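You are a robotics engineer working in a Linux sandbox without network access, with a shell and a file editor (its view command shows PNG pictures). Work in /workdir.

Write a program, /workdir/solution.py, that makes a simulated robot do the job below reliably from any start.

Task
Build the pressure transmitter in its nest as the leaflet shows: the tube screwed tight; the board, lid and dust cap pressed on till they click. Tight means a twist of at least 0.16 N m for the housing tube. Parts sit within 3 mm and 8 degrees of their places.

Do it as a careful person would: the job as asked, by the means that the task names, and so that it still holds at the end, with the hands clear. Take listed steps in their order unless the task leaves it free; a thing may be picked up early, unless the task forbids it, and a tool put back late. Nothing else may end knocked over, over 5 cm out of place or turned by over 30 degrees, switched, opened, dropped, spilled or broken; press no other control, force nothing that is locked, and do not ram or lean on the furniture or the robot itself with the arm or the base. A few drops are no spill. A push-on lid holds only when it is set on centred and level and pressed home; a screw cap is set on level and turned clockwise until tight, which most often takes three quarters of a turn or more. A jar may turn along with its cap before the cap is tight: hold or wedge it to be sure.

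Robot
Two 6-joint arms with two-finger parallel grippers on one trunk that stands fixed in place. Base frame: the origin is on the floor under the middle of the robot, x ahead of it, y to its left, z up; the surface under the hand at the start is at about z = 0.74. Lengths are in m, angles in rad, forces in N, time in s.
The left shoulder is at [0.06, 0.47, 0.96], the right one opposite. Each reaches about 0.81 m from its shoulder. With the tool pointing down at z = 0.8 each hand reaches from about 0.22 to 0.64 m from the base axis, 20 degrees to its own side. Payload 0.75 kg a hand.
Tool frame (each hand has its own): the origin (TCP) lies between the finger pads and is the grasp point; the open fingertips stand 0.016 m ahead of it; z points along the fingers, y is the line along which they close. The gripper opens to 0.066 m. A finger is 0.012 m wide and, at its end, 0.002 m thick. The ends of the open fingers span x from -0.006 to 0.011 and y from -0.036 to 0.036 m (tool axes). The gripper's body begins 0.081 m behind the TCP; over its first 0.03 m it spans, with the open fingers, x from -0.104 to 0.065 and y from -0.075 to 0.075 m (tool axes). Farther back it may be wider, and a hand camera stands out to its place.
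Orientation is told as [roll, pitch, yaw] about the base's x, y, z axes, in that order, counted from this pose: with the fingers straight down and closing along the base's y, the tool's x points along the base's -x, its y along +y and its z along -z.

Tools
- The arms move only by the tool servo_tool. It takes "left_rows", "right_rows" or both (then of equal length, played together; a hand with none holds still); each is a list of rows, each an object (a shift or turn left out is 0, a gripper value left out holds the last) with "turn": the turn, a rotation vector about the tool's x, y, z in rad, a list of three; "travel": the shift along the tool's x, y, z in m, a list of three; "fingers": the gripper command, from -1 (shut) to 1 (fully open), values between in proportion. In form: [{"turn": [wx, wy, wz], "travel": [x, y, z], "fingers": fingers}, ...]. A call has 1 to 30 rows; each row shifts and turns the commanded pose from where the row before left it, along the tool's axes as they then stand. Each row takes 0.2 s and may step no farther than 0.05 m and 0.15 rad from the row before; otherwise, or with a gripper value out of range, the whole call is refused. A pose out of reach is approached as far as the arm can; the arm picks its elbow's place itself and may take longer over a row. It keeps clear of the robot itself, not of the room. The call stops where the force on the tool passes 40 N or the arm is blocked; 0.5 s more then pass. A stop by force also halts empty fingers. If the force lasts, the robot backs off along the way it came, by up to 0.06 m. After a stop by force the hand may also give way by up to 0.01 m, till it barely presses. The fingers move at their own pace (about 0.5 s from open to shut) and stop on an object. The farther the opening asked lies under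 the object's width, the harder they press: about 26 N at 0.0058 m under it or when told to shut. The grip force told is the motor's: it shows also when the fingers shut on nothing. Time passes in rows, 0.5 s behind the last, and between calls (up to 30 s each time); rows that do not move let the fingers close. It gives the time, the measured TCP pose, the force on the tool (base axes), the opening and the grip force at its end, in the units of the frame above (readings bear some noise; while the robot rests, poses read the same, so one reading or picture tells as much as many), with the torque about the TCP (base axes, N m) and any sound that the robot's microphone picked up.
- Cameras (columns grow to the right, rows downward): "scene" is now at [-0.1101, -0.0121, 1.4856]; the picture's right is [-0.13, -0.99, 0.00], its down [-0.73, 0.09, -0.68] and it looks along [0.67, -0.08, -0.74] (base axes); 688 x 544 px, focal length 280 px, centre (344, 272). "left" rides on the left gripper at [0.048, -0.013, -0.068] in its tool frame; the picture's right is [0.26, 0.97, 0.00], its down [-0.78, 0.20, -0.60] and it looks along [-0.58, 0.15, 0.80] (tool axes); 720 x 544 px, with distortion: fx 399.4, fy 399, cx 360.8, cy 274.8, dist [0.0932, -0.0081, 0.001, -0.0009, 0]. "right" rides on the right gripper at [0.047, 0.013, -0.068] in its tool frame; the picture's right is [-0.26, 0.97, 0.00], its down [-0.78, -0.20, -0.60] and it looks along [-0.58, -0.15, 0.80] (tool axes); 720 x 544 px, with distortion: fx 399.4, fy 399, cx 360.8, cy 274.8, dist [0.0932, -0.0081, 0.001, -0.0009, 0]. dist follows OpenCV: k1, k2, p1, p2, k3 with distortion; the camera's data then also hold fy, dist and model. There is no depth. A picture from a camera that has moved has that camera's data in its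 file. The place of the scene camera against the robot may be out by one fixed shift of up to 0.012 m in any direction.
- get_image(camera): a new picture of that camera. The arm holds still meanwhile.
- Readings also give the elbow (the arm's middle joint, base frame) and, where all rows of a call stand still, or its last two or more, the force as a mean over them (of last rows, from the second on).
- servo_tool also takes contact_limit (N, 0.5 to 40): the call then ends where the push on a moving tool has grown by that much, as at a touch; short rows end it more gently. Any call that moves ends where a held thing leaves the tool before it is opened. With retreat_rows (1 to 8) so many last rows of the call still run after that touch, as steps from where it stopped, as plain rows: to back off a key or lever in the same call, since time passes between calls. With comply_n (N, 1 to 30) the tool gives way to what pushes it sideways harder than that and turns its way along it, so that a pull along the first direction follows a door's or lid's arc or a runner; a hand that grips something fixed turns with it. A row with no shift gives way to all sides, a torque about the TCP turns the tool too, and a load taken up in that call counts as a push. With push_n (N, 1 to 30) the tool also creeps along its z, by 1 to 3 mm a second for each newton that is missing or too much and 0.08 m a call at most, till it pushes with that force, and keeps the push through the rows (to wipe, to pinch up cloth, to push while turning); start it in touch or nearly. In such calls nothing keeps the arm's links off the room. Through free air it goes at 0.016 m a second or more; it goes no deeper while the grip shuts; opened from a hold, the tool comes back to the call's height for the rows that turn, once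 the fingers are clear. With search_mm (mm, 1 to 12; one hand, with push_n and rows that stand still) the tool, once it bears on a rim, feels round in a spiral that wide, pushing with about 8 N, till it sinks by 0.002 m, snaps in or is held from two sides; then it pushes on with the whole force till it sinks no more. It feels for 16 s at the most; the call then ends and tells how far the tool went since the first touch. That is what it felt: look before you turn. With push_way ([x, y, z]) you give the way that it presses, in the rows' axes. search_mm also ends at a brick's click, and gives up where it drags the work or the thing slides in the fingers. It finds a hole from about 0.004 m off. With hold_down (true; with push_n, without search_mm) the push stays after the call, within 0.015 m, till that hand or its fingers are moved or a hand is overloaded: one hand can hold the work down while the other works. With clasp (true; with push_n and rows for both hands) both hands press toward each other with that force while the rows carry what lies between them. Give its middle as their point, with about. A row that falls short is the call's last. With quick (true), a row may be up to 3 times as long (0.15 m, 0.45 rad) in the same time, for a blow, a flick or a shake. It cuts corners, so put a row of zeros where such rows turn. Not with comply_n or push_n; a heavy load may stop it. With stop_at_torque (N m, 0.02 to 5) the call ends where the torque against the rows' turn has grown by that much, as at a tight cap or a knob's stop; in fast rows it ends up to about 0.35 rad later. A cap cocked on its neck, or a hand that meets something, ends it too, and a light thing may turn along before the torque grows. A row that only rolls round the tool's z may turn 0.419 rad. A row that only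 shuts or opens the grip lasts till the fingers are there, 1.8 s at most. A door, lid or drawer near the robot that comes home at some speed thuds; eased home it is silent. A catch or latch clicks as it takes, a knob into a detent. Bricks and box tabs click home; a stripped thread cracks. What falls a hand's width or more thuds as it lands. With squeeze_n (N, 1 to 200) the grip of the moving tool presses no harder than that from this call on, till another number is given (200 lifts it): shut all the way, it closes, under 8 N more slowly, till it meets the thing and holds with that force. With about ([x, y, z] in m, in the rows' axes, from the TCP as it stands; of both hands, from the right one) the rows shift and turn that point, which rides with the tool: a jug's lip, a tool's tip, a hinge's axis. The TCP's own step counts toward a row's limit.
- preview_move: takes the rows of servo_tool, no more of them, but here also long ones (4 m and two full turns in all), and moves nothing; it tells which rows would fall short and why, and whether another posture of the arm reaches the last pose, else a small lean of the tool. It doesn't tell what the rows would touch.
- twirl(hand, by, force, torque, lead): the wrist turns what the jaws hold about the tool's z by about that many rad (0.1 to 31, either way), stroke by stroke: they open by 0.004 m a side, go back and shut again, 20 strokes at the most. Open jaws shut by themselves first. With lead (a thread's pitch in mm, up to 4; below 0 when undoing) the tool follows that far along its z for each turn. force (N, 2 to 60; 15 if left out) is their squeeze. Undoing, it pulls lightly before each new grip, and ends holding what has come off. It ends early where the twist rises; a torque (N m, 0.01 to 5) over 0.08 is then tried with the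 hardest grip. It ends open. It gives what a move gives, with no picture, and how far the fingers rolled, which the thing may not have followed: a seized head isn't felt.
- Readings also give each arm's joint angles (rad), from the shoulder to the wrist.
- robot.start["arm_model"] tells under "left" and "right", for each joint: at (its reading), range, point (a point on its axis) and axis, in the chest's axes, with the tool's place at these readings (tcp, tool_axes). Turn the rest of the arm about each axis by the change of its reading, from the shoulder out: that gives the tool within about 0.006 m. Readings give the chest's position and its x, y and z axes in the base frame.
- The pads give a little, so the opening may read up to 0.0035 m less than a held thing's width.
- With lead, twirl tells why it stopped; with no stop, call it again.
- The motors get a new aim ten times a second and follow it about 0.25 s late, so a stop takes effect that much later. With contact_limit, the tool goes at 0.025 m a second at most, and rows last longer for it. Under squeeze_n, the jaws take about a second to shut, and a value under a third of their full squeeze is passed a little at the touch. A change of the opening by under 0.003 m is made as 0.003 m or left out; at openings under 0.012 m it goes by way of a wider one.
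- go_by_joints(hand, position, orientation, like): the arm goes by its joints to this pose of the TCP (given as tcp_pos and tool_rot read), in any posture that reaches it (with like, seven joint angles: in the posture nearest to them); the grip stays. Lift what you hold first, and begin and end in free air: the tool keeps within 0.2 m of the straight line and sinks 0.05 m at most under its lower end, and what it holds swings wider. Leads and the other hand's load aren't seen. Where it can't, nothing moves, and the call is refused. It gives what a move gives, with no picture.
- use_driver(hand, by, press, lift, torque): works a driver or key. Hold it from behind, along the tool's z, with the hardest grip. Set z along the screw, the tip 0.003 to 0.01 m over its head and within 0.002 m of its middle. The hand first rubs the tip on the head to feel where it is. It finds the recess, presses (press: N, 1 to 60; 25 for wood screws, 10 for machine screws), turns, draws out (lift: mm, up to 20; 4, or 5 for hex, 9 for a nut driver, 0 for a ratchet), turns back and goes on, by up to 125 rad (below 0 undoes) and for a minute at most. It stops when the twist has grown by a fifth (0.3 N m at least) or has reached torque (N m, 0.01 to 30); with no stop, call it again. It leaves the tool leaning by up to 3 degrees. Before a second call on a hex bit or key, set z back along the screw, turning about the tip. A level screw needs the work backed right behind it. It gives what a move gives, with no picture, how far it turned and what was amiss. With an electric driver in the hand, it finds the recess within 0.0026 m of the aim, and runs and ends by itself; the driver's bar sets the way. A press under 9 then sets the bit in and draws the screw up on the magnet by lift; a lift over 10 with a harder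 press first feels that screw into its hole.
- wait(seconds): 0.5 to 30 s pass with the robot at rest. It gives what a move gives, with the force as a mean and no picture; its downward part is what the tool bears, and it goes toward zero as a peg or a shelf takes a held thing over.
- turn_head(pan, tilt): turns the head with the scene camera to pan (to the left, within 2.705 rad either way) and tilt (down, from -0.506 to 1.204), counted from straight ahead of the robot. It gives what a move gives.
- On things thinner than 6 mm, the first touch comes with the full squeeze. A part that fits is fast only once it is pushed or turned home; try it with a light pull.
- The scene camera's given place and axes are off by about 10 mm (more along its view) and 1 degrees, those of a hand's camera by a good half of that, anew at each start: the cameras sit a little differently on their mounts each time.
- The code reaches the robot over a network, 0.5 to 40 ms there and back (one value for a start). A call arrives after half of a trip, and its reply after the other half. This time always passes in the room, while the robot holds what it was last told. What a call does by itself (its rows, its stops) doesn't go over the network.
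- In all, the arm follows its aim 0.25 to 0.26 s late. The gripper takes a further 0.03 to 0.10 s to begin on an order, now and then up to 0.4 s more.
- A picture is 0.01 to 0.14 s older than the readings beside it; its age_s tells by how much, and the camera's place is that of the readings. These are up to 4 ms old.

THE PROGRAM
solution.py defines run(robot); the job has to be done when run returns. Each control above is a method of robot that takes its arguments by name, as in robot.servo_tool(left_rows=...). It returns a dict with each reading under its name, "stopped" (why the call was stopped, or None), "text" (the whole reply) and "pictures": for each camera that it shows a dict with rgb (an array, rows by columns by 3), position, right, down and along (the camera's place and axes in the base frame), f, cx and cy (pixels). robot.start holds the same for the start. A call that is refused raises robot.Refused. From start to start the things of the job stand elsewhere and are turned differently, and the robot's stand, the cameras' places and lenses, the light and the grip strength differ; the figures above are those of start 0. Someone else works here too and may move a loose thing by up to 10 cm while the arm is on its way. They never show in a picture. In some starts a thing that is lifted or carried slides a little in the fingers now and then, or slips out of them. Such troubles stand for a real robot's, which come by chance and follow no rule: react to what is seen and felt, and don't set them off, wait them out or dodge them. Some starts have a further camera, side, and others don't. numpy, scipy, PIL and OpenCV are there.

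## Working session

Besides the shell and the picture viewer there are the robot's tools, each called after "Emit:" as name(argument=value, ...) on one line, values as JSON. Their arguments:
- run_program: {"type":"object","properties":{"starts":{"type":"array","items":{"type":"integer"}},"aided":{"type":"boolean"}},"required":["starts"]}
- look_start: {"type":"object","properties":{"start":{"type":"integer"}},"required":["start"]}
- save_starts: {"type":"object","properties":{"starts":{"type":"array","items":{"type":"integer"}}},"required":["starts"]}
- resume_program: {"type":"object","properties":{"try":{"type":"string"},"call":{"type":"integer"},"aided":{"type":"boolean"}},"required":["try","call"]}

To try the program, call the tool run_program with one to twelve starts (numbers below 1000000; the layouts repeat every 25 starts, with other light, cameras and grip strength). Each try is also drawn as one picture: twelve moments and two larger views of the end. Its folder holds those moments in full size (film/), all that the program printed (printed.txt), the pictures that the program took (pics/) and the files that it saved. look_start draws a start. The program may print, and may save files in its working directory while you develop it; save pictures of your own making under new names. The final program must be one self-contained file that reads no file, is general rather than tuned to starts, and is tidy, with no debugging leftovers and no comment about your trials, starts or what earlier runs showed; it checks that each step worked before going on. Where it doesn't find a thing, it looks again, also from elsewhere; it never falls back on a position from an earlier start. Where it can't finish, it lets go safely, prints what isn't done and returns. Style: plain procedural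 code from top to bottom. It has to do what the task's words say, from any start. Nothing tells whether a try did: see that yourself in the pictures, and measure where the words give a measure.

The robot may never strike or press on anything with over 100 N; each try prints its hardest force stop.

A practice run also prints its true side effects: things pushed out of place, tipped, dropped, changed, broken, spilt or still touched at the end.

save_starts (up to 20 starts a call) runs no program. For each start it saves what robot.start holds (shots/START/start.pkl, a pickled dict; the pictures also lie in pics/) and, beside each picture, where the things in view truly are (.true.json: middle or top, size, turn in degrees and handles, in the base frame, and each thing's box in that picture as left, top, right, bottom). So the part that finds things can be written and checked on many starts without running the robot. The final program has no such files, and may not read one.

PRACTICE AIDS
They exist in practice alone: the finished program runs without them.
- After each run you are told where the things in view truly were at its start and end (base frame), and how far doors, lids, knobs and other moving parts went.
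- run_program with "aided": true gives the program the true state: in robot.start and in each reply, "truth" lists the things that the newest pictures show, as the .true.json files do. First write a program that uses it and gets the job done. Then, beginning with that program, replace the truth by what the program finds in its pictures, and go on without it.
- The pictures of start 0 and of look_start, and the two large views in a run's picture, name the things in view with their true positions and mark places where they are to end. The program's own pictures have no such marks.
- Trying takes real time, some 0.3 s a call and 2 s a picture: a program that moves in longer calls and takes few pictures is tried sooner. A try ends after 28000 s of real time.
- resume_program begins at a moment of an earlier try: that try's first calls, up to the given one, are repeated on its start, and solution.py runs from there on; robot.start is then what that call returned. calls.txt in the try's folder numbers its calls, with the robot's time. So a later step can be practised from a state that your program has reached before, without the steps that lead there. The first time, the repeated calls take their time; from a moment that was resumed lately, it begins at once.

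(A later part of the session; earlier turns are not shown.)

```bash
cd /workdir && cat src/30_arm.py src/35_room.py
```

```text
# ---------------------------------------------------------------- arms
# Joints: waist, shoulder, elbow, forearm roll, wrist pitch, wrist roll, counted alike for both arms.

SHOULDER = {hand: np.array([0.06, 0.47 * SIDE[hand], 0.96]) for hand in HANDS}
UPPER_ARM, FOREARM, HAND_LENGTH = np.array([0.05955, 0, 0.3]), 0.3, 0.2
DOWN = np.diag([-1.0, 1.0, -1.0])
FLANGE = turn([0, -np.pi / 2, 0]) @ DOWN
LOWEST = np.array([-1.8, -1.0, 0.47, -2.6, 0.22, -2.9])
HIGHEST = np.array([1.8, 1.19, 2.9, 2.6, 2.1, 2.9])
STIFFNESS = np.array([250.0, 280.0, 230.0, 25.0, 45.0, 10.0])
MIRROR = {hand: np.array([-side, 1, 1, -side, 1, -side]) for hand, side in SIDE.items()}
OPEN = 0.066
PINCH = np.array([3.5, 0, 16]) * MM


def chain(hand, joints):
    """The tool's pose, the joints' axes and a point on each."""
    axes, points = [], []
    rotation, place = np.eye(3), SHOULDER[hand]
    links = (np.zeros(3), UPPER_ARM, [FOREARM, 0, 0], np.zeros(3), np.zeros(3), [HAND_LENGTH, 0, 0])
    for axis, angle, link in zip((2, 1, 1, 0, 1, 0), joints - [0, 0, np.pi / 2, 0, 0, 0], links):
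        axes.append(rotation[:, axis])
        points.append(place)
        rotation = rotation @ turn(np.eye(3)[axis] * angle)
        place = place + rotation @ link
    return frame(rotation @ FLANGE, place), np.array(axes), np.array(points)


def jacobian(hand, joints, point):
    _, axes, points = chain(hand, joints)
    return np.vstack([np.cross(axes, point - points).T, axes.T])


def solve_joints(hand, poses):
    """The joint angles for one tool pose or many; out of reach the elbow reads 0."""
    wrist = poses[..., :3, 3] - HAND_LENGTH * poses[..., :3, 2] - SHOULDER[hand]
    waist = np.arctan2(wrist[..., 1], wrist[..., 0])
    span, upper = np.linalg.norm(wrist, axis=-1), np.linalg.norm(UPPER_ARM)
    bend = np.arccos(np.clip((span ** 2 - upper ** 2 - FOREARM ** 2) / (2 * upper * FOREARM), -1, 1))
    crook = np.arctan2(UPPER_ARM[0], UPPER_ARM[2])
    shoulder = np.arccos(wrist[..., 2] / span) - crook - np.arctan2(FOREARM * np.sin(bend),
                                                                    upper + FOREARM * np.cos(bend))
    elbow = bend + crook
    forearm = Rotation.from_euler("ZY", np.c_[waist.ravel(), (shoulder + elbow).ravel() - np.pi / 2]).inv()
    m = forearm.as_matrix().reshape(waist.shape + (3, 3)) @ poses[..., :3, :3] @ FLANGE.T
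    return np.stack([waist, shoulder, np.where(bend > 0, elbow, 0), np.arctan2(m[..., 1, 0], -m[..., 2, 0]),
                     np.arccos(np.clip(m[..., 0, 0], -1, 1)), np.arctan2(m[..., 0, 1], m[..., 0, 2])], -1)


def levers(hand, joints):
    """How far the hand's weight hangs out from each joint."""
    tool = chain(hand, joints)[0]
    return -jacobian(hand, joints, apply(tool, [0, 0, -0.12]))[2]


def true_joints(hand, joints, errors=None):
    """The links' angles at these motor readings: each is off by a constant and sags with its lever."""
    errors = state.errors[hand] if errors is None else errors
    return joints + errors[:6] + errors[6:12] * (levers(hand, joints) - [0, 0.4, 0.25, 0, 0, 0])


def motor_joints(hand, tool):
    joints = solve_joints(hand, tool)
    motors = joints - state.errors[hand][:6]
    return motors - (true_joints(hand, motors) - joints)


def read_pose(reply, hand):
    return frame(Rotation.from_euler("xyz", reply[hand + "_tool_rot"]).as_matrix() @ DOWN, reply[hand + "_tcp_pos"])


def read_joints(hand):
    """The motors' angles: their coarse readings, refined by the tool's pose."""
    joints = np.delete(state.reply[hand + "_joint angles"], 2) * MIRROR[hand]
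    rough, read = chain(hand, joints)[0], read_pose(state.reply, hand)
    miss = np.r_[read[:3, 3] - rough[:3, 3], change_of(read @ inverse(rough))[3:]]
    weights = np.array([8, 8, 8, 0.6, 0.6, 0.6])
    rates = weights[:, None] * jacobian(hand, joints, rough[:3, 3])
    return joints + np.linalg.solve(rates.T @ rates + np.eye(6), rates.T @ (weights * miss))


def tool_pose(hand):
    return chain(hand, true_joints(hand, read_joints(hand)))[0]


def opening(hand):
    return state.reply[hand + "_opening"]


def reachable(hand, poses):
    joints = solve_joints(hand, poses) - state.errors[hand][:6]
    return ((joints > LOWEST) & (joints < HIGHEST)).all(-1)


def bearing(hand, point):
    return np.arctan2(point[1] - SHOULDER[hand][1], point[0] - SHOULDER[hand][0])


def slanted(heading, slant, place=(0, 0, 0)):
    """A tool pose whose fingers lean from straight down toward a heading, the camera behind them."""
    return frame(turn([0, 0, heading]) @ turn([0, -slant, 0]) @ DOWN, place)


def play(hand, aims, step=0.03, fingers=None, **options):
    """Sends the motors through these joint aims. The commanded pose is kept track of."""
    rows, joints = [], state.aim[hand]
    pose = chain(hand, joints)[0]
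    for aim in aims:
        count = 1
        while True:
            poses = [chain(hand, joints + (aim - joints) * (i + 1) / count)[0] for i in range(count)]
            moves = np.array([change_of(inverse(a) @ b) for a, b in zip([pose] + poses, poses)])
            excess = max(np.linalg.norm(moves[:, :3], axis=1).max() / step,
                         np.linalg.norm(moves[:, 3:], axis=1).max() / min(0.14, 6 * step))
            if excess <= 1:
                break
            count = int(np.ceil(count * excess))
        rows += [{"travel": move[:3].tolist(), "turn": move[3:].tolist()} for move in moves]
        joints, pose = aim, poses[-1]
    if fingers is not None:
        rows[0]["fingers"] = float(np.clip(2 * fingers / OPEN - 1, -1, 1))
    state.aim[hand] = joints
    for first in range(0, len(rows), 30):
        state.reply = state.robot.servo_tool(**{hand + "_rows": rows[first:first + 30]}, **options)
        state.clicks += any(sound in state.reply["text"].partition("heard:")[2] for sound in ("snap", "click"))
        if state.reply["stopped"]:
            state.aim[hand] = read_joints(hand)
            if "left the tool" in state.reply["stopped"] and hand in state.held:
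                raise Lost
            return False
    return True


def give(hand, joints, force):
    """How far the joints yield to a force on the fingertips."""
    return jacobian(hand, joints, apply(chain(hand, joints)[0], PINCH))[:3].T @ force / STIFFNESS


def lags(hand, joints):
    """How far each joint trails its aim while it slides backward (row 0) and forward (row 1)."""
    lever = levers(hand, joints)
    weight = PARTS[state.held[hand][0]].weight if hand in state.held else 0
    return (MM * np.array([[3, 72 * lever[1], 16, 3.5, 6, 4.5], [-2.5, 14 * lever[1], -3, -3.5, -6, -4.5]])
            + give(hand, joints, -weight * UP) + state.lag_change[hand])


def learn_lags(hand, goal, way):
    miss = np.clip(read_joints(hand) - goal, -5 * MM, 5 * MM)
    state.lag_change[hand] = np.clip(state.lag_change[hand] + 0.3 * np.array([miss * (way < 0), miss * (way > 0)]),
                                     -10 * MM, 10 * MM)


def aim_for(hand, goal, way):
    """An aim that leads each moving joint by its friction, and leaves the others in the middle of their play."""
    back, forward = lags(hand, goal)
    return goal - (back + forward + np.sign(way) * (forward - back)) / 2


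def follow(hand, goals, step=0.03, **options):
    """Takes the motors through these joint goals."""
    aims = [aim_for(hand, goal, goal - last) for last, goal in zip([read_joints(hand)] + goals, goals)]
    return play(hand, aims + aims[-1:], step, **options)


def glide(hand, goal, step=0.03, **options):
    """Moves the tool along a straight line."""
    start = tool_pose(hand)
    move = change_of(inverse(start) @ goal)
    count = int(max(np.linalg.norm(move[:3]) / step, np.linalg.norm(move[3:]) / min(0.14, 6 * step)) * 1.15) + 1
    return follow(hand, [motor_joints(hand, blend(start, goal, (i + 1) / count)) for i in range(count)], step,
                  **options)


def miss_of(hand, goal, point):
    """The shift of a point of the tool, and the turn, that are left to a goal pose."""
    tool = tool_pose(hand)
    return np.r_[apply(goal, point) - apply(tool, point), change_of(goal @ inverse(tool))[3:]]


def inch(hand, goal, point, push=0.0, learn=True):
    """One small step, with a push downward. Joints that would hardly move stay, and the others make up for them."""
    joints = read_joints(hand)
    weights = 1 / (MM * np.array([0.15, 0.15, 0.5, 8, 8, 8]))
    rates = weights[:, None] * jacobian(hand, true_joints(hand, joints), apply(tool_pose(hand), point))
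    miss = weights * np.clip(miss_of(hand, goal, point), *np.outer([-1, 1], np.repeat([8 * MM, 5 * DEG], 3)))
    free = np.ones(6, bool)
    for least in ([0, 0, 8, 0, 0, 0], [1.2, 1.5, 0, 0, 0, 0], [0, 0, 0, 1, 1, 6], np.zeros(6)):
        move = np.zeros(6)
        move[free] = np.linalg.lstsq(rates[:, free], miss, rcond=None)[0]
        free &= np.abs(move) >= MM * np.array(least)
    aim = aim_for(hand, joints + move, move) + give(hand, joints, -push * UP)
    done = play(hand, [aim, aim])
    if done and learn:
        learn_lags(hand, joints + move, move)
    return done


def settle(hand, goal, point=PINCH, within=0.6 * MM, tries=10):
    """Brings a point of the tool to rest on its goal. Each try scatters anew, so the wish is eased as they go."""
    for count in range(tries):
        miss = miss_of(hand, goal, point)
        if np.linalg.norm(miss * [1, 1, 0.4, 0.02, 0.02, 0.02]) < within * (1 + count / tries):
            break
        if not inch(hand, goal, point):
            return False
    return True


def bear(hand, push, torque=0.0):
    """Stays in place, bearing down with a force and twisting clockwise about the upright with a torque."""
    joints = read_joints(hand)
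    yielded = give(hand, joints, -push * UP) - chain(hand, joints)[1][:, 2] * torque / STIFFNESS
    return play(hand, [aim_for(hand, joints, np.where(np.abs(yielded) > 2 * MM, yielded, 0)) + yielded] * 3)


def set_fingers(hand, width, squeeze=200):
    return play(hand, [state.aim[hand]], fingers=width, squeeze_n=squeeze)


def swing(hand, goal):
    """Goes by the joints through free air. This also fixes the commanded pose anew."""
    joints = motor_joints(hand, goal)
    joints = joints - lags(hand, joints).mean(0)
    pose = chain(hand, joints)[0]
    try:
        state.reply = state.robot.go_by_joints(
            hand=hand, position=pose[:3, 3].tolist(), like=np.insert(joints * MIRROR[hand], 2, 0).tolist(),
            orientation=Rotation.from_matrix(pose[:3, :3] @ DOWN).as_euler("xyz").tolist())
    except state.robot.Refused:
        return follow(hand, [joints])
    state.aim[hand] = read_joints(hand) if state.reply["stopped"] else joints
    return not state.reply["stopped"]


# ---------------------------------------------------------------- keeping clear
# The room is a map of heights over the bench.

CELL, MAP_CORNER, MAP_SIZE = 2 * MM, np.array([0.0, -0.8]), (500, 800)
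CLUTTER = 0.065


def along_edges(solid, gap):
    return np.vstack([np.linspace(a, b, int(np.linalg.norm(b - a) / gap) + 2) for a, b in solid.ends])


FINGER_POINTS = along_edges(SHAPES["finger"], 9 * MM)
BODY_POINTS = along_edges(shape(block((-30, 36), (-75, 75), (-110, -81)), block((-105, -55), (-22, 22), (-135, -88)),
                                block((36, 66), (-26, 26), (-95, -64)), block((-35, 35), (-35, 35), (-230, -110))),
                          25 * MM)


def disc_of(radius, cell=CELL):
    return cv2.getStructuringElement(cv2.MORPH_ELLIPSE, (2 * int(round(radius / cell)) + 1,) * 2)


def finger_poses(tool, width):
    return [tool @ frame(np.diag([1.0, side, 1.0]), (0, side * width / 2, 0)) for side in (-1, 1)]


def finger_points(*widths):
    return np.vstack([apply(pose, FINGER_POINTS) for width in widths for pose in finger_poses(np.eye(4), width)])


def hand_points(width):
    return np.vstack([finger_points(width), BODY_POINTS])


def raise_map(heights, corners):
    patch = cv2.convexHull(np.rint((corners[:, :2] - MAP_CORNER) / CELL).astype(np.int32)[:, ::-1].copy())
    inside = cv2.fillConvexPoly(np.zeros(MAP_SIZE, np.uint8), patch, 1) > 0
    heights[inside] = np.maximum(heights[inside], corners[:, 2].max() - BENCH)


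def height_map(skip=(), beside=None, floor=0.0):
    """The heights of the furniture, of the things but those skipped, and of the arm that another moves beside."""
    heights = np.maximum(state.furniture, floor)
    for name, pose in state.things.items():
        for solid in SHAPES[name].solids if name not in skip else ():
            raise_map(heights, apply(pose, solid))
    if beside:
        tool = tool_pose(beside)
        arm = [end + block((-1, 1), (-1, 1), (0, 10)) * 0.05 for end in (SHOULDER[beside], apply(tool, [0, 0, -0.2]))]
        raise_map(heights, np.vstack(arm))
        raise_map(heights, apply(tool, hand_points(OPEN)))
    return heights


def headroom(heights, poses, points, margin):
    """How far these points of the tool stay above what lies within a margin beside them, for each pose."""
    heights = cv2.dilate(heights, disc_of(margin))
    places = points @ np.swapaxes(poses[..., :3, :3], -1, -2) + poses[..., None, :3, 3]
    cells = np.clip(np.rint((places[..., :2] - MAP_CORNER) / CELL).astype(int), 0, np.array(MAP_SIZE) - 1)
    return (places[..., 2] - BENCH - heights[cells[..., 0], cells[..., 1]]).min(-1)


def moving_points(hand):
    points = hand_points(opening(hand))
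    if hand in state.held:
        name, in_tool = state.held[hand]
        points = np.vstack([points, apply(in_tool, SHAPES[name].corners)])
    return points


def raised(hand, pose, lift):
    """A pose that is lifted, and drawn in as far as is needed to stay in reach."""
    out = bearing(hand, pose[:3, 3])
    for draw in np.linspace(0, 0.6, 5) * lift:
        lifted = shift(-draw * np.cos(out), -draw * np.sin(out), lift) @ pose
        if motor_joints(hand, lifted)[2] > LOWEST[2] + 0.1:
            break
    return lifted


def travel(hand, goal, floor=CLUTTER):
    """Goes to a pose over everything in the way. The way is lifted at both ends as far as is needed."""
    heights, points = height_map(beside=OTHER[hand], floor=floor), moving_points(hand)
    start, best = tool_pose(hand), None
    for lifts in sorted(itertools.product((0, 0.015, 0.03, 0.05, 0.08, 0.12, 0.17), repeat=2), key=sum):
        ends = [raised(hand, pose, lift) for pose, lift in zip((start, goal), lifts)]
        way = np.linspace(*(motor_joints(hand, end) for end in ends), 20)
        poses = np.array([chain(hand, true_joints(hand, joints))[0] for joints in way])
        room = headroom(heights, poses, points, 12 * MM).min()
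        if way[:, 2].min() > LOWEST[2] - 0.15 and (best is None or room > best[0] + MM):
            best = room, ends
            if room > 10 * MM:
                break
    if best is None or best[0] < 0:
        return False
    first, last = best[1]
    stops = blend(start, first, 0.5), first, last, blend(last, goal, 0.5), goal
    return follow(hand, [motor_joints(hand, pose) for pose in stops])


def parking(hand):
    return slanted(-0.15 * SIDE[hand], 0, (0.3, 0.45 * SIDE[hand], 1.0))


def park(*hands):
    for hand in hands:
        if np.linalg.norm(tool_pose(hand)[:3, 3] - parking(hand)[:3, 3]) > 0.03:
            travel(hand, parking(hand))
```

```bash
cd /workdir && cat src/40_vision.py src/45_colour.py
```

```text
# ---------------------------------------------------------------- fitting shapes to pictures

def project(view, points):
    """The pixels of points that are given in the camera's frame."""
    depth = np.maximum(points[..., 2], MM)
    x, y = np.clip(points[..., 0] / depth, -2, 2), np.clip(points[..., 1] / depth, -2, 2)
    k1, k2, p1, p2, _ = view.dist
    r = x * x + y * y
    scale = 1 + k1 * r + k2 * r * r
    return np.stack([x * scale + 2 * p1 * x * y + p2 * (r + 2 * x * x),
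                     y * scale + p1 * (r + 2 * y * y) + 2 * p2 * x * y], -1) * view.focal + view.centre


def pixels_of(view, points):
    return project(view, apply(inverse(view.pose), points))


def in_picture(view, pixels):
    return ((pixels > 5) & (pixels < np.array(view.rgb.shape[1::-1]) - 6)).all(1)


def on_plane(view, pixels, height):
    """Where the rays through these pixels meet a level plane."""
    flat = ((np.array(pixels, float) - view.centre) / view.focal).reshape(-1, 1, 2)
    flat = cv2.undistortPoints(flat, np.eye(3), view.dist)[:, 0]
    rays = np.c_[flat, np.ones(len(flat))] @ view.pose[:3, :3].T
    return view.pose[:3, 3] + rays * ((height - view.pose[2, 3]) / np.minimum(rays[:, 2:], -0.02))


def view_of(picture):
    left, _, right = np.linalg.svd(np.c_[picture["right"], picture["down"], picture["along"]])
    image = cv2.GaussianBlur(picture["rgb"].astype(np.float32), (0, 0), 0.7)
    soft = cv2.GaussianBlur(image, (0, 0), 1.0)
    return SimpleNamespace(rgb=picture["rgb"], image=image, pose=frame(left @ right, picture["position"]),
                           slopes=(cv2.Sobel(soft, -1, 1, 0) / 8, cv2.Sobel(soft, -1, 0, 1) / 8),
                           focal=np.array([picture["f"], picture.get("fy", picture["f"])]),
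                           centre=np.array([picture["cx"], picture["cy"]]),
                           dist=np.array(picture.get("dist", np.zeros(5)), float), fingers=[])


def camera_pose(hand, joints, errors=None):
    errors = state.errors[hand] if errors is None else errors
    return chain(hand, true_joints(hand, joints, errors))[0] @ state.mount[hand] @ nudge(errors[12:])


def look(hand):
    """A picture of a hand's camera, with its calibrated pose and the fingers that may be in its way."""
    view = view_of(state.robot.get_image(camera=hand)["pictures"][hand])
    view.hand, view.width = hand, opening(hand)
    view.joints = solve_joints(hand, view.pose @ inverse(state.mount[hand]))
    view.tool = chain(hand, true_joints(hand, view.joints))[0]
    view.pose = camera_pose(hand, view.joints)
    view.fingers = finger_poses(view.tool, view.width) + finger_poses(tool_pose(OTHER[hand]), opening(OTHER[hand]))
    return view


def hidden(name, pose, eye, points, margin=0.0):
    """Which points a shape hides from an eye."""
    solid, back = SHAPES[name], inverse(pose)
    eye, rays = apply(back, eye), apply(back, points) - apply(back, eye)
    length = np.linalg.norm(rays, axis=1)
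    covered = np.zeros(len(points), bool)
    near = np.linalg.norm(np.cross(rays, solid.middle - eye), axis=1) < (solid.radius + margin) * length
    for planes in solid.planes if near.any() else ():
        rate = rays[near] @ planes[:, :3].T
        crossing = -(planes[:, :3] @ eye + planes[:, 3] - margin + 2e-5) / np.where(np.abs(rate) < 1e-12, 1e-12, rate)
        enter, leave = np.where(rate < 0, crossing, -9).max(1), np.where(rate >= 0, crossing, 9).min(1)
        covered[near] |= (enter < leave) & (leave > 0) & (enter < 1 - 0.2 * MM / length[near])
    return covered


def outline(view, name, pose, others=(), gap=3.0):
    """Points along the edges of a shape that a camera can see, and the edges' directions."""
    solid, eye = SHAPES[name], view.pose[:3, 3]
    facing = solid.faces[..., :3] @ apply(inverse(pose), eye) + solid.faces[..., 3] > 0
    ends = apply(pose, solid.ends[(facing[:, 0] != facing[:, 1]) | (solid.sharp & facing.any(1))])
    seen = apply(inverse(view.pose), ends)
    length = np.linalg.norm(np.diff(project(view, seen), axis=1)[:, 0], axis=1) * (seen[..., 2].min(1) > 0.015)
    total = np.cumsum(length)
    along = np.arange(gap / 2, length.sum() - 1e-6, gap)
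    edge = np.searchsorted(total, along)
    ways = ends[edge, 1] - ends[edge, 0]
    points = ends[edge, 1] - ways * ((total[edge] - along) / length[edge])[:, None]
    keep = in_picture(view, pixels_of(view, points))
    screens = [(name, pose, 0)] + [(n, p, 0) for n, p in others] + [("finger", p, 0.5 * MM) for p in view.fingers]
    for screen, place, margin in screens:
        keep[keep] = ~hidden(screen, place, eye, points[keep], margin)
    return points[keep], ways[keep] / np.linalg.norm(ways[keep], axis=1)[:, None]


def edge_pixels(view, points, ways):
    """The pixels of edge points and the directions across the edges."""
    pixels = pixels_of(view, points)
    along = pixels_of(view, points + 0.1 * MM * ways) - pixels
    along /= np.linalg.norm(along, axis=1)[:, None] + 1e-12
    return pixels, np.c_[-along[:, 1], along[:, 0]]


def snap(view, pixels, across, reach):
    """How far from each pixel the best edge of the picture lies, and how clear it is (0 to 1)."""
    steps = np.arange(-reach - 1, reach + 1.01, 0.5)
    colours = 0
    for aside in (-1.3, 0, 1.3):
        grid = (pixels + aside * across[:, ::-1] * [1, -1])[:, None] + across[:, None] * steps[:, None]
        colours = colours + cv2.remap(view.image, grid.astype(np.float32), None, cv2.INTER_CUBIC,
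                                      borderMode=cv2.BORDER_REPLICATE) / 3
    slope = np.linalg.norm(colours[:, 2:] - colours[:, :-2], axis=2)
    before, here, after = slope[:, :-2], slope[:, 1:-1], slope[:, 2:]
    merit = np.sqrt(here) * np.exp(-0.8 * (steps[2:-2] / reach) ** 2) * ((here >= before) & (here > after))
    best = np.arange(len(pixels)), merit.argmax(1)
    a, b, c = before[best], here[best], after[best]
    clear = np.clip((b - 3) / 6, 0, 1) * (merit[best] > 0)
    return np.where(clear > 0, steps[2:-2][best[1]] + 0.25 * (a - c) / np.minimum(a - 2 * b + c, -1e-6), 0), clear


def edge_strength(gx, gy, across):
    """How well the picture's slopes tell of an edge that runs the expected way (0 to 1)."""
    right = np.linalg.norm(gx * across[..., :1] + gy * across[..., 1:], axis=-1)
    wrong = np.linalg.norm(gx * across[..., 1:] - gy * across[..., :1], axis=-1)
    return np.maximum(right - 1.5 * wrong, 0) / (right + 4)


def best_shift(view, pixels, across, reach, step=2):
    """The shift in the picture that lays these edges best on its own, and how well (0 to 1)."""
    if len(pixels) < 10:
        return np.zeros(2), 0.0
    steps = np.arange(-(reach // step), reach // step + 1) * step
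    shifts = np.stack(np.meshgrid(steps, steps), -1).reshape(-1, 1, 2)
    at = np.clip(np.rint(pixels).astype(int) + shifts, 0, np.array(view.rgb.shape[1::-1]) - 1)
    scores = edge_strength(*(slope[at[..., 1], at[..., 0]] for slope in view.slopes), across).mean(1)
    return shifts[scores.argmax(), 0], scores.max()


def aligned(view, name, pose, turns=(-6, -3, 0, 3, 6), reach=12, others=()):
    """Turns and shifts a resting thing till its edges lie best on those of the picture. Returns (score, pose)."""
    middle, found = apply(pose, SHAPES[name].middle), []
    for angle in turns:
        turned = about(middle, spin(angle * DEG)) @ pose
        pixel_shift, score = best_shift(view, *edge_pixels(view, *outline(view, name, turned, others, 5)), reach)
        found.append((score, shift(*(on_plane(view, [pixels_of(view, middle) + pixel_shift], middle[2])[0] - middle))
                      @ turned))
    return max(found, key=lambda pair: pair[0])


def unknown(name, pose, spread, axes=None):
    """A pose to be fitted. The spread (3 mm, 3 degrees) tells how far it may be off along and about the axes."""
    if axes is None:
        axes = frame(place=apply(pose, SHAPES[name].middle))
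    return SimpleNamespace(name=name, start=pose, pose=pose, axes=axes, change=np.zeros(6),
                           spread=np.array(spread, float) * np.repeat([MM, DEG], 3))


def displace(body, change):
    body.change, body.pose = change, body.axes @ nudge(change) @ inverse(body.axes) @ body.start


def edge_rates(view, points, across, axes):
    """How fast edge points cross their edges in the picture as they move along and about the axes."""
    here = pixels_of(view, points)
    rate = np.stack([((pixels_of(view, points + 1e-6 * e) - here) * across).sum(1) * 1e6 for e in np.eye(3)], 1)
    return np.c_[rate @ axes[:3, :3], np.cross(points - axes[:3, 3], rate) @ axes[:3, :3]]


def fit(views, bodies, reaches=(8, 5, 3, 2, 2), screens=(), camera_spread=(0.5, 0.15)):
    """Fits bodies and cameras together to the edges in the pictures.

    Each body gets its pose, the count of its edge points in view, the share of them that was found (support) and
    the covariance of its change. Returns the cameras with theirs.
    """
    cameras = [unknown(None, v.pose, np.repeat(camera_spread, 3), v.pose) for v in views]
    views = [SimpleNamespace(**vars(v)) for v in views]
    every = cameras + bodies
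    slots = [slice(6 * i, 6 * i + 6) for i in range(len(every))]
    for reach in reaches:
        prior = np.concatenate([u.spread for u in every]) ** -2
        normal, pull = np.diag(prior), -prior * np.concatenate([u.change for u in every])
        for body in bodies:
            body.count, body.support = 0, 0.0
        for (view, camera, own), (body, slot) in itertools.product(zip(views, cameras, slots),
                                                                   zip(bodies, slots[len(views):])):
            view.pose = camera.pose
            others = [(b.name, b.pose) for b in bodies if b is not body] + list(screens)
            points, ways = outline(view, body.name, body.pose, others)
            if len(points) == 0:
                continue
            pixels, across = edge_pixels(view, points, ways)
            offset, clear = snap(view, pixels, across, reach)
            rates = np.zeros((len(points), len(prior)))
            rates[:, own] = -edge_rates(view, points, across, camera.axes)
            rates[:, slot] = edge_rates(view, points, across, body.axes)
            weight = clear / (1 + (offset / (0.2 * reach + 0.1)) ** 2) / 2
            normal += rates.T @ (rates * weight[:, None])
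            pull += rates.T @ (weight * offset)
            body.count += len(points)
            body.support += np.sum((clear > 0.1) & (np.abs(offset) < 1.0))
        covariance = np.linalg.inv(normal)
        step = covariance @ pull
        for u, slot in zip(every, slots):
            displace(u, u.change + step[slot])
            u.covariance = covariance[slot, slot]
    for body in bodies:
        body.support /= max(body.count, 1)
    return cameras


def likely_changes(views, body, screens, scale, count):
    """Draws many changes of a body's pose, and gives those that lay its edges best on the pictures' own."""
    steps, rates, profiles = np.arange(-60, 61), [np.zeros((1, 6))], [np.zeros((1, 121))]
    for view in views:
        points, ways = outline(view, body.name, body.pose, screens, 6)
        if len(points):
            pixels, across = edge_pixels(view, points, ways)
            grid = (pixels[:, None] + across[:, None] * steps[:, None]).astype(np.float32)
            profiles.append(edge_strength(*(cv2.remap(s, grid, None, cv2.INTER_LINEAR) for s in view.slopes),
                                          across[:, None]))
            rates.append(edge_rates(view, points, across, body.axes))
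    rates, profiles = np.vstack(rates), np.vstack(profiles)
    draws = np.random.default_rng(0).normal(size=(5000, 6)) * scale
    offsets = (draws * body.spread) @ rates.T
    scores = profiles[np.arange(len(rates)), np.clip(np.rint(offsets).astype(int), -60, 60) + 60].mean(1)
    best = []
    for _ in range(count):
        best.append(scores.argmax())
        scores[np.abs(offsets - offsets[best[-1]]).mean(1) < 2.5] = -1
    return body.change + draws[best] * body.spread


def sought(views, body, screens):
    """The body, fitted from the best of several starts within its spread."""
    tries = []
    for change in likely_changes(views, body, screens, 1.0, 4):
        one = SimpleNamespace(**vars(body))
        displace(one, change)
        displace(one, likely_changes(views, one, screens, 0.25, 1)[0])
        fit(views, [one], (4, 3, 2, 2), screens, (0.2, 0.05))
        tries.append(one)
    return max(tries, key=lambda one: one.support - 0.004 * np.sum((one.change / one.spread) ** 2))

# ---------------------------------------------------------------- spotting things by their colour

COLOUR = {"nest": "blue or steel", "holder": "white or green", "tube": "steel", "port": "steel", "lid": "black",
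          "cell": "white", "carrier": "orange", "cap": "red", "gasket": "green", "board": "green"}
# The turn about its axis after which a thing looks the same (0 for a round one), in degrees.
PERIOD = {"nest": 180, "holder": 360, "port": 60, "carrier": 180, "board": 180}
# The leans at which a thing can rest on the bench, in degrees, the likeliest first.
RESTS = {"nest": [0], "holder": [0], "port": [0, 90], "gasket": [0], "cell": [0], "carrier": [0], "board": [90],
         "tube": [90, 0, 180], "lid": [0], "cap": [0]}


def colour_masks(view):
    """Where each colour is seen. Colours are judged against the green mat, which takes the light's tint out."""
    image = view.image + 4
    greenish = (image[..., 1] > 1.15 * image[..., 0]) & (image[..., 1] > 1.05 * image[..., 2]) & (image[..., 1] > 50)
    logs = np.log(image / (np.median(image[greenish], 0) if greenish.any() else 128))
    red, blue, light = logs[..., 0] - logs[..., 1], logs[..., 2] - logs[..., 1], logs.mean(2)
    grey = (red > 0.16) & (red < 0.7) & (blue < 0.4)
    masks = {"mat": (np.abs(red) < 0.16) & (np.abs(blue) < 0.16) & (light > -0.9) & (light < 0.4),
             "steel": grey * np.where(light > -1.1, 1, 0.5), "black": (light < -0.9) & (red < 0.8) & (red > -0.1),
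             "white": grey * np.clip((light + 0.3) / 0.5, 0, 1), "blue": (blue > 0.4) & (red < 0.2),
             "orange": (red > 0.7) & (blue < -0.3 * red), "red": (red > 0.8) & (blue >= -0.3 * red),
             "green": (red < 0.1) & (blue < -0.14) & (light < -0.2)}
    return {name: mask.astype(np.float32) for name, mask in masks.items()}


def resting(name, lean, yaw, place):
    """The pose of a thing that lies on the bench with its middle over a place."""
    pose = spin(yaw) @ frame(turn([lean * DEG, 0, 0] if name == "board" else [0, lean * DEG, 0]))
    lowest = apply(pose, SHAPES[name].corners)[:, 2].min()
    return shift(*(place[:2] - apply(pose, SHAPES[name].middle)[:2]), BENCH - lowest) @ pose


def middle_of(name, pose=None):
    return apply(state.things[name] if pose is None else pose, SHAPES[name].middle)


def shadow(view, name, pose, corner, cell, size, height):
    """What a thing covers of a level plane, as the camera sees it."""
    eye, mask = view.pose[:3, 3], np.zeros(size, np.uint8)
    for solid in SHAPES[name].solids:
        rays = apply(pose, solid) - eye
        cells = (eye[:2] + rays[:, :2] * (height - eye[2]) / np.minimum(rays[:, 2:], -5 * MM) - corner) / cell
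        cv2.fillConvexPoly(mask, cv2.convexHull(np.rint(cells[:, ::-1] * 8).astype(np.int32)), 1, shift=3)
    return mask


def from_above(view, images, corner, cell, size, height):
    """Lays pictures out on a level plane."""
    grid = np.moveaxis(np.indices(size), 0, -1) * cell + corner
    pixels = pixels_of(view, np.dstack([grid, np.full(size, height)])).astype(np.float32)
    return [cv2.remap(image, pixels, None, cv2.INTER_LINEAR) for image in images]


def spot(view, name, centre, reach, cell, leans, peaks=1):
    """Scores each way that a thing can rest at each place around a centre, by its colour and the mat around it.

    Returns (score, pose) pairs, the best first.
    """
    if not hasattr(view, "masks"):
        view.masks = colour_masks(view)
    height, rim = BENCH + 0.012, 1.8 * SHAPES[name].radius + 10 * MM
    size, corner = tuple((2 * (np.array(reach) + rim) / cell).astype(int)), centre[:2] - reach - rim
    own = np.max([view.masks[colour] for colour in COLOUR[name].split(" or ")], 0)
    own, mat, seen = from_above(view, [own, view.masks["mat"], getattr(view, "bench", np.ones_like(own))],
                                corner, cell, size, height)
    for other, pose in [item for item in state.things.items() if item[0] != name] + [("finger", p) for p in view.fingers]:
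        seen *= 1 - cv2.dilate(shadow(view, other, pose, corner, cell, size, height), disc_of(2 * cell, cell))
    found, side = [], int(2 * rim / cell)
    for lean in leans:
        period = PERIOD.get(name, 0) if lean % 180 == 0 else 360
        for yaw in np.arange(0, period or 1, 15) * DEG:
            pose = resting(name, lean, yaw, centre)
            inside = shadow(view, name, pose, centre[:2] - rim, cell, (side, side), height)
            around = cv2.dilate(inside, disc_of(5 * MM + 2 * cell, cell)) - cv2.dilate(inside, disc_of(cell, cell))
            within, beside = (lambda image, t=t: cv2.matchTemplate(image, t / np.float32(t.sum()), cv2.TM_CCORR)
                              for t in (inside, around))
            scores = (within(own * seen) / np.maximum(within(seen), 0.7)
                      - 0.5 * beside((own + 1 - mat) * seen) / np.maximum(beside(seen), 0.7))
            for _ in range(peaks):
                peak = np.unravel_index(scores.argmax(), scores.shape)
                found.append((scores[peak], shift(*(np.array(peak) * cell - reach)) @ pose))
                cv2.circle(scores, (int(peak[1]), int(peak[0])), int(0.03 / cell), -9, -1)
    return sorted(found, key=lambda pair: -pair[0])


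def survey():
    """A picture of the scene camera. Its bench mask leaves out the robot and what stands around the mat."""
    view = view_of(state.robot.get_image(camera="scene")["pictures"]["scene"])
    view.pose = shift(*state.scene_shift) @ view.pose
    view.masks = colour_masks(view)
    scale = view.focal[0] / 0.95
    other = cv2.medianBlur((view.masks["mat"] == 0).astype(np.uint8), 5)
    labels = cv2.connectedComponents(cv2.morphologyEx(other, cv2.MORPH_OPEN, disc_of(0.04 * scale, 1)))[1]
    large = np.bincount(labels.ravel()) > (0.25 * scale) ** 2
    view.bench = 1 - cv2.dilate(((labels > 0) & large[labels]).astype(np.float32), disc_of(0.006 * scale, 1))
    return view


def map_furniture(view):
    """All that hides the far part of the mat counts as standing there; from its foot it rises like the leaflet."""
    free = from_above(view, [view.bench], MAP_CORNER, CELL, MAP_SIZE, BENCH)[0] > 0.5
    free[:int(0.55 / CELL)] = True
    depth = cv2.distanceTransform((~free).astype(np.uint8), cv2.DIST_L2, 5) * CELL
    state.furniture = np.where(free, 0, np.minimum(0.08 + 2.7 * depth, 0.28)).astype(np.float32)


def spot_in_scene(view, name, leans):
    return spot(view, name, np.array([0.47, 0, 0]), np.array([0.29, 0.62]), 3 * MM, leans, 3)


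def aimed(hand, point, distance, slant, swivel, roll):
    """The tool pose from which a hand's camera has a point in its middle, this far beyond the fingers."""
    tool = slanted(bearing(hand, point) + swivel * DEG, slant * DEG) @ spin(roll * DEG)
    tool[:3, 3] = point - tool[:3, :3] @ apply(state.mount[hand], [0, 0, 0.084 + distance])
    return tool


def go_to_see(hand, point, distance, slant, swivel=0, roll=0, floor=0.0, sees=None):
    """Goes to the safe viewpoint that is nearest to the wished one (and that passes a test, if one is given)."""
    changes = sorted(itertools.product((0, 0.025, 0.05, 0.09, 0.14), (0, -10, 10, -20, 20, 30),
                                       (0, -15, 15, -30, 30, -50, 50)),
                     key=lambda c: c[0] / 0.025 + abs(c[1]) / 9 + abs(c[2]) / 16)
    poses = np.array([aimed(hand, point, distance + d, slant + s, swivel + w, roll) for d, s, w in changes])
    heights = height_map(beside=OTHER[hand], floor=floor)
    safe = reachable(hand, poses) & (headroom(heights, poses, moving_points(hand), 15 * MM) > 12 * MM)
    for pose in itertools.islice(filter(sees or (lambda _: True), poses[safe]), 3):
        if travel(hand, pose):
            return True
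    return False
```

```bash
cd /workdir && cat src/50_calib.py src/60_find.py src/70_plan.py
```

```text
# ---------------------------------------------------------------- calibration
# The errors of an arm: 6 joint offsets, 6 sags per metre of lever, and 6 for the camera's seat on the gripper.

ERROR_SPREAD = np.array([0.02, 0.03, 0.03, 0.05, 0.05, 0.08, 1e-6, 0.015, 0.015, 0.01, 0.02, 1e-6,
                         0.005, 0.005, 0.007, 0.012, 0.012, 0.012])
FIXED = [1e-3] * 6


def whitener(covariance, floor):
    """The matrix that turns a miss into standard deviations; the floor (mm, degrees) adds to the covariance."""
    return np.linalg.inv(np.linalg.cholesky(covariance + np.diag(np.repeat([floor[0] * MM, floor[1] * DEG], 3) ** 2)))


def seat_camera(hand, views):
    """Finds the camera's seat on the gripper from the fingertips in its pictures."""
    share = np.linspace(0, 1, 14)[:, None, None]
    edge = (TIP_EDGES[:, 0] + share * (TIP_EDGES[:, 1] - TIP_EDGES[:, 0])).reshape(-1, 3)
    way = np.tile(TIP_EDGES[:, 1] - TIP_EDGES[:, 0], (len(share), 1))
    way /= np.linalg.norm(way, axis=1)[:, None]
    views = [SimpleNamespace(**vars(v)) for v in views]
    for view in views:
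        tips = finger_poses(np.eye(4), view.width)
        view.points = np.vstack([apply(tip, edge) for tip in tips])
        view.ways = np.vstack([way @ tip[:3, :3].T for tip in tips])
    view, guesses = views[0], []
    for depth, roll in itertools.product(np.arange(-16, 17, 4) * MM, (-DEG, 0, DEG)):
        view.pose = state.mount[hand] @ nudge([0, 0, depth, 0, 0, roll])
        pixel_shift, score = best_shift(view, *edge_pixels(view, view.points, view.ways), 69, 3)
        guesses.append((score, np.r_[-pixel_shift / view.focal * (0.088 - depth), depth, 0, 0, roll]))
    change = max(guesses, key=lambda guess: guess[0])[1]
    prior = np.diag(ERROR_SPREAD[12:] ** -2)
    for reach in (10, 8, 6, 4, 3, 2, 2):
        normal, pull, found = prior.copy(), -prior @ change, []
        for view in views:
            view.pose = state.mount[hand] @ nudge(change)
            keep = in_picture(view, pixels_of(view, view.points))
            pixels, across = edge_pixels(view, view.points[keep], view.ways[keep])
            offset, clear = snap(view, pixels, across, reach)
            rates = -edge_rates(view, view.points[keep], across, view.pose)
            weight = clear / (1 + (offset / (0.2 * reach + 0.1)) ** 2)
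            normal += rates.T @ (rates * weight[:, None])
            pull += rates.T @ (weight * offset)
            found.append(np.mean((clear > 0.1) & (np.abs(offset) < 1)))
        change = change + np.linalg.solve(normal, pull)
    if np.mean(found) < 0.85:
        return False
    state.seat[hand] = change, whitener(np.linalg.inv(normal), (0.2, 0.05))
    state.errors[hand][12:] = change
    return True


def recalibrate():
    """Solves for the errors of both arms and the nest's pose from all sightings of the nest."""
    def nest_of(values):
        return shift(*values[36:39]) @ spin(values[39])

    def misses(values):
        errors = dict(zip(HANDS, values[:36].reshape(2, 18)))
        out = [errors[hand] / ERROR_SPREAD for hand in HANDS] + [[(values[38] - BENCH) / MM]]
        out += [white @ (errors[hand][12:] - change) for hand, (change, white) in state.seat.items()]
        for view in state.sightings:
            camera = camera_pose(view.hand, view.joints, errors[view.hand])
            out.append(view.white @ change_of(inverse(nest_of(values) @ view.seen_from) @ camera))
        return np.concatenate(out)

    nest = state.things["nest"]
    start = np.r_[state.errors["left"], state.errors["right"], nest[:3, 3], yaw_of(nest)]
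    values = least_squares(misses, start, x_scale=np.r_[ERROR_SPREAD, ERROR_SPREAD, [0.01] * 4], loss="soft_l1",
                           f_scale=3, max_nfev=8).x
    state.errors = dict(zip(HANDS, values[:36].reshape(2, 18)))
    state.things["nest"] = nest_of(values)


def place_camera(view, reaches):
    """Notes in a view from where it saw the nest. Tells whether the nest's edges were found."""
    nest = unknown("nest", state.things["nest"], FIXED)
    camera = fit([view], [nest], reaches, camera_spread=(15, 5))[0]
    view.seen_from, view.white = inverse(nest.pose) @ camera.pose, whitener(camera.covariance, (0.2, 0.04))
    return nest.support > 0.45 and nest.count > 150


def sight_nest(view):
    """Finds the nest in a picture and adds that to the calibration."""
    nest = state.things["nest"]
    score, seen = spot(view, "nest", nest[:3, 3], np.array([0.07, 0.07]), 2 * MM, [0])[0]
    seen = seen @ spin(np.pi * (abs(wrap(yaw_of(seen) - yaw_of(nest))) > np.pi / 2))
    view.pose, view.fingers = nest @ inverse(aligned(view, "nest", seen)[1]) @ view.pose, []
    if score < 0.4 or not place_camera(view, (12, 12, 10, 8, 8, 5, 4, 3, 2, 2)):
        return False
    state.sightings.append(view)
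    recalibrate()
    return True


def calibrate(hand):
    """Looks at the fingertips, then at the nest from several sides."""
    views = []
    for width in (0.03, OPEN):
        set_fingers(hand, width)
        views.append(look(hand))
    seated = seat_camera(hand, views)
    count = 0
    for wish in ((0.2, 0, 0, 0), (0.13, 25, 0, 0), (0.11, 5, 40, 0), (0.09, -10, 0, 0), (0.11, 5, -40, 0),
                 (0.11, 25, -25, 50), (0.11, 25, 25, -50), (0.16, 10, 20, 0), (0.16, 10, -20, 0)):
        if count < 7 and go_to_see(hand, apply(state.things["nest"], [0, 0, 0.02]), *wish, floor=CLUTTER):
            views.append(look(hand))
            count += sight_nest(views[-1])
    park(hand)
    if count < 4 or not (seated or seat_camera(hand, views[::-1])):
        raise Stuck(f"the {hand} arm could not be calibrated on the nest")


def refine_calibration():
    """Reads all pictures of the nest again, starting from where the calibration puts their cameras."""
    for reach in (4, 3, 2, 2):
        for view in state.sightings:
            view.pose = camera_pose(view.hand, view.joints)
            place_camera(view, (reach, reach))
        recalibrate()

# ---------------------------------------------------------------- finding the loose things

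LOOSE = ("holder", "tube", "port", "lid", "cell", "carrier", "cap")
ON_HOLDER = {"gasket": shift(10 * MM, 0, 30 * MM), "board": shift(45 * MM, 0, 22.2 * MM)}


def things_but(*names):
    return [(name, pose) for name, pose in state.things.items() if name not in names]


def measured(views, name, pose, spread, reaches=(8, 5, 3, 2, 2)):
    body = unknown(name, pose, spread)
    fit(views, [body], reaches, things_but(name))
    return body


def recognise(view, name, place, reach=0.045):
    """The fitted body of a thing that rests near a place, or None."""
    spotted = spot(view, name, place, np.array([reach, reach]), (1 + (name == "holder")) * MM, RESTS[name])
    spotted = [(score, *aligned(view, name, pose, (-5, 0, 5) if name in PERIOD or lean_of(pose) > 0.1 else (0,), 20,
                                things_but(name)))
               for score, pose in spotted if score > max(0.25, spotted[0][0] - 0.35)]
    bodies = []
    for score, _, pose in sorted(spotted, key=lambda s: -s[1] - 0.2 * s[0])[:6]:
        bodies.append(measured([view], name, pose, (6, 6, 1, 0.7, 0.7, 8), (5, 4, 3, 2, 2)))
        bodies[-1].merit = bodies[-1].support + 0.3 * score
    best = max(bodies, key=lambda body: body.merit, default=None)
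    return best if best and best.support > 0.45 and best.count > 40 else None


def in_sight(hand, name, pose):
    """A test of tool poses: whether the camera would see a thing past the others."""
    points = apply(pose, SHAPES[name].corners[::5])

    def sees(tool):
        eye = (tool @ state.mount[hand])[:3, 3]
        return np.any([hidden(other, place, eye, points) for other, place in things_but(name, *ON_HOLDER)], 0).mean() < 0.15
    return sees


def nearer_hand(point):
    return min(HANDS, key=lambda hand: np.linalg.norm(point - SHOULDER[hand]) + 9 * (hand in state.held))


def examine(name, rough, wish=(0.09, 0, 0)):
    """Looks closely at the place where a thing seems to be, and notes its pose if it is there."""
    point = middle_of(name, rough)
    hand = nearer_hand(point)
    park(OTHER[hand])
    if not (go_to_see(hand, point, *wish, floor=CLUTTER, sees=in_sight(hand, name, rough))
            or go_to_see(hand, point, *wish, floor=CLUTTER)):
        return False
    view = look(hand)
    riders = [n for n in ON_HOLDER if name == "holder" and n in state.on_holder]
    for rider in riders:
        state.things.pop(rider, None)
    body = recognise(view, name, point)
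    if body is None:
        return False
    state.things[name] = body.pose
    for rider in riders:
        state.things[rider] = body.pose @ ON_HOLDER[rider]
    return True


def candidates(view, name):
    """The places at which the scene camera may be seeing a thing, the likeliest first."""
    found = []
    for score, pose in spot_in_scene(view, name, RESTS[name]):
        if score > 0.2 and all(np.linalg.norm(middle_of(name, pose) - middle_of(name, p)) > 0.04 for p in found):
            found.append(pose)
    return found[:3]


def find(name):
    """Searches the bench for a thing: with the scene camera first, then with the hands' cameras, patch by patch."""
    last = state.things.pop(name, None)
    park(*HANDS)
    places = candidates(survey(), name) + [last] * (last is not None)
    for wish in ((0.09, 0, 0), (0.09, -10, 40), (0.09, 10, -40)):
        if any(examine(name, pose, wish) for pose in places):
            return
    for x, y in itertools.product((0.55, 0.35), (0.0, 0.2, -0.2, 0.4, -0.4)):
        point = np.array([x, y, BENCH])
        hand = nearer_hand(point)
        park(OTHER[hand])
        if go_to_see(hand, point, 0.2, -10, floor=CLUTTER):
            score, pose = spot(look(hand), name, point, np.array([0.14, 0.14]), 2 * MM, RESTS[name])[0]
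            if score > 0.3 and examine(name, pose):
                return
    raise Stuck(f"the {name} was not found")


def take_stock():
    view = survey()
    for name in LOOSE:
        for pose in candidates(view, name)[:1]:
            state.things[name] = pose
    for name in sorted(LOOSE, key=lambda n: (n != "holder", -middle_of(n)[1] if n in state.things else 9)):
        if name not in state.things or not examine(name, state.things[name]):
            find(name)

# ---------------------------------------------------------------- choosing grips

def part(base, rise, entry, height, width, stop=0.0, squeeze=200, weight=0.0, clicks=False):
    return SimpleNamespace(base=base, rise=rise * MM, entry=entry * MM, height=height * MM, width=width * MM,
                           stop=stop * MM, squeeze=squeeze, weight=weight, clicks=clicks)


# In the leaflet's order. Each part sits on its base, its foot this much higher (rise), and is clear of the stack when
# lifted by its entry. It is gripped at a height, across a width, and let go so far above its seat (stop).
PARTS = {
    "port": part("nest", rise=10.5, entry=25, height=28, width=41, weight=2.5),
    "gasket": part("port", rise=44.1, entry=8, height=0.5, width=22, stop=2, squeeze=3),
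    "cell": part("port", rise=48.8, entry=4, height=6, width=26),
    "carrier": part("cell", rise=7, entry=7, height=5.5, width=32),
    "board": part("carrier", rise=11, entry=14, height=25, width=1.6, clicks=True),
    "tube": part("port", rise=34.2, entry=71, height=46, width=40, stop=4.5, weight=2.0),
    "lid": part("tube", rise=73.1, entry=7, height=11, width=40, clicks=True),
    "cap": part("lid", rise=17, entry=12, height=7, width=17.5, clicks=True),
}
GAP = 11 * MM


def seat_of(name):
    """Where a part belongs: upright on the axis of its base, and turned like the nest (the board like its carrier)."""
    base = state.things[PARTS[name].base]
    yaw = yaw_of(state.things["nest"])
    if name == "board":
        yaw += wrap(yaw_of(base) - yaw, np.pi)
    return shift(*apply(base, [0, 0, PARTS[name].rise])) @ spin(yaw)


def seats_of(name):
    """The seat with each turn about its axis that the part may have."""
    step = 360 if name == "board" else PERIOD.get(name, 15)
    return np.array([seat_of(name) @ spin(angle * DEG) for angle in range(0, 360, step)])


def grips_of(name, pose):
    """The tool poses, in the part's frame, in which the fingers can hold it. They reach well round one that lies."""
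    deep = 0.3 * PARTS[name].width * (abs(pose[2, 2]) < 0.9)
    grips = np.array([slanted(azimuth * DEG, slant * DEG, (0, 0, PARTS[name].height)) @ shift(*-PINCH) @ shift(z=deep)
                      for azimuth in range(0, 360, {"board": 180, "port": 30}.get(name, 15))
                      for slant in range(-180, 180, 6)])
    return grips[[apply(inverse(grip), SHAPES[name].corners)[:, 2].min() > -0.058 for grip in grips]]


def width_of(name, grips):
    """The width between the fingers, which for the port depends on whether they meet its flats or its corners."""
    if name != "port":
        return np.full(grips.shape[:-2], PARTS[name].width)
    return np.ptp(grips[..., :3, 1] @ SHAPES[name].corners.T, axis=-1) - 0.4 * MM


def strain(hand, poses):
    """How awkward tool poses are for an arm; without bounds if it cannot take them."""
    joints = solve_joints(hand, poses) - state.errors[hand][:6]
    spare = np.minimum(joints - LOWEST, HIGHEST - joints)
    slant = np.arccos(np.clip(-poses[..., 2, 2], -1, 1))
    cost = ((slant / 0.5) ** 2 + (joints[..., 3] / 0.9) ** 2 + (joints[..., 5] / 1.5) ** 2
            + (np.maximum(1.2 - joints[..., 2], 0) / 0.35) ** 2 + (np.maximum(0.3 - spare, 0) ** 2).sum(-1) * 20)
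    return np.where((spare > 0.04).all(-1) & (slant < 70 * DEG), cost, np.inf)


def grip_costs(hand, name, poses, grips, lift=0.03):
    """What each grip costs on a part in each pose: the arm's strain, there and higher up, and any lack of room."""
    tools = poses[:, None] @ grips
    cost = np.where(np.abs(tools[..., 2, 1]) < 0.12, 0, np.inf)
    able = np.isfinite(cost)
    if able.any():
        cost[able] = (strain(hand, tools[able]) + strain(hand, shift(z=lift) @ tools[able])) / 2
    widths = np.broadcast_to(width_of(name, grips).round(3), cost.shape)
    heights = height_map((name, *state.built))
    for width in np.unique(widths[np.isfinite(cost)]):
        able = np.isfinite(cost) & (widths == width)
        fingers = finger_points(width, width + GAP)
        near, far = (headroom(heights, tools[able], fingers, margin) for margin in (2 * MM, 6 * MM))
        body = headroom(height_map((name,)), tools[able], BODY_POINTS, 8 * MM)
        cost[able] += (np.where((near > 0.3 * MM) & (body > 5 * MM), 0, np.inf) + 1.5 * (far < 0)
                       + 0.7 * (width > PARTS[name].width + MM))
    return cost


def plan_move(name, start, goals, lift, onward=0.0):
    """The cheapest way to take a part from a pose to one of the goals, each of which may have an onward cost."""
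    grips, best = grips_of(name, start), SimpleNamespace(cost=np.inf)
    for hand in HANDS:
        costs = grip_costs(hand, name, start[None], grips)[0]
        able = np.isfinite(costs)
        if able.any():
            costs = costs[able] + 1.3 * grip_costs(hand, name, goals, grips[able], lift) + np.reshape(onward, (-1, 1))
            goal, grip = np.unravel_index(costs.argmin(), costs.shape)
            if costs[goal, grip] < best.cost:
                best = SimpleNamespace(cost=costs[goal, grip], hand=hand, grip=grips[able][grip], goal=goals[goal])
    return best


def free_places(name):
    """Places on the mat with room around them: one in the middle and one on each side."""
    room = cv2.distanceTransform((height_map((name,)) == 0).astype(np.uint8), cv2.DIST_L2, 5) * CELL
    places = np.array(list(itertools.product(np.arange(0.28, 0.5, 0.01), np.arange(-0.4, 0.4, 0.01), [BENCH])))
    room = room[tuple(np.rint((places[:, :2] - MAP_CORNER) / CELL).astype(int).T)] - SHAPES[name].radius
    return [places[(np.minimum(room, 0.05) - 0.15 * np.linalg.norm(places - (0.38, y, BENCH), axis=1)).argmax()]
            for y in (0, 0.2, -0.2)]


def plan(name):
    """The next move of a part: to its seat or, where that is awkward, to a place on the mat from which it is not."""
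    start, seats, lift = state.things[name], seats_of(name), PARTS[name].entry + 0.014
    move = plan_move(name, start, seats, lift)
    move.relay = False
    if move.cost > 12 and name != "board":
        leans = {0, *(lean for lean in RESTS[name] if lean * DEG < lean_of(start) + 0.2)}
        rests = np.array([resting(name, lean, yaw * DEG, place) for place in free_places(name) for lean in leans
                          for yaw in range(0, 360, 30)])
        onward = [plan_move(name, rest, seats, lift).cost for rest in rests]
        relay = plan_move(name, start, rests, 0.03, np.minimum(onward, 60))
        if relay.cost + 3 < move.cost:
            move, relay.relay = relay, True
    if np.isinf(move.cost):
        raise Stuck(f"no grip was found on the {name}")
    return move
```

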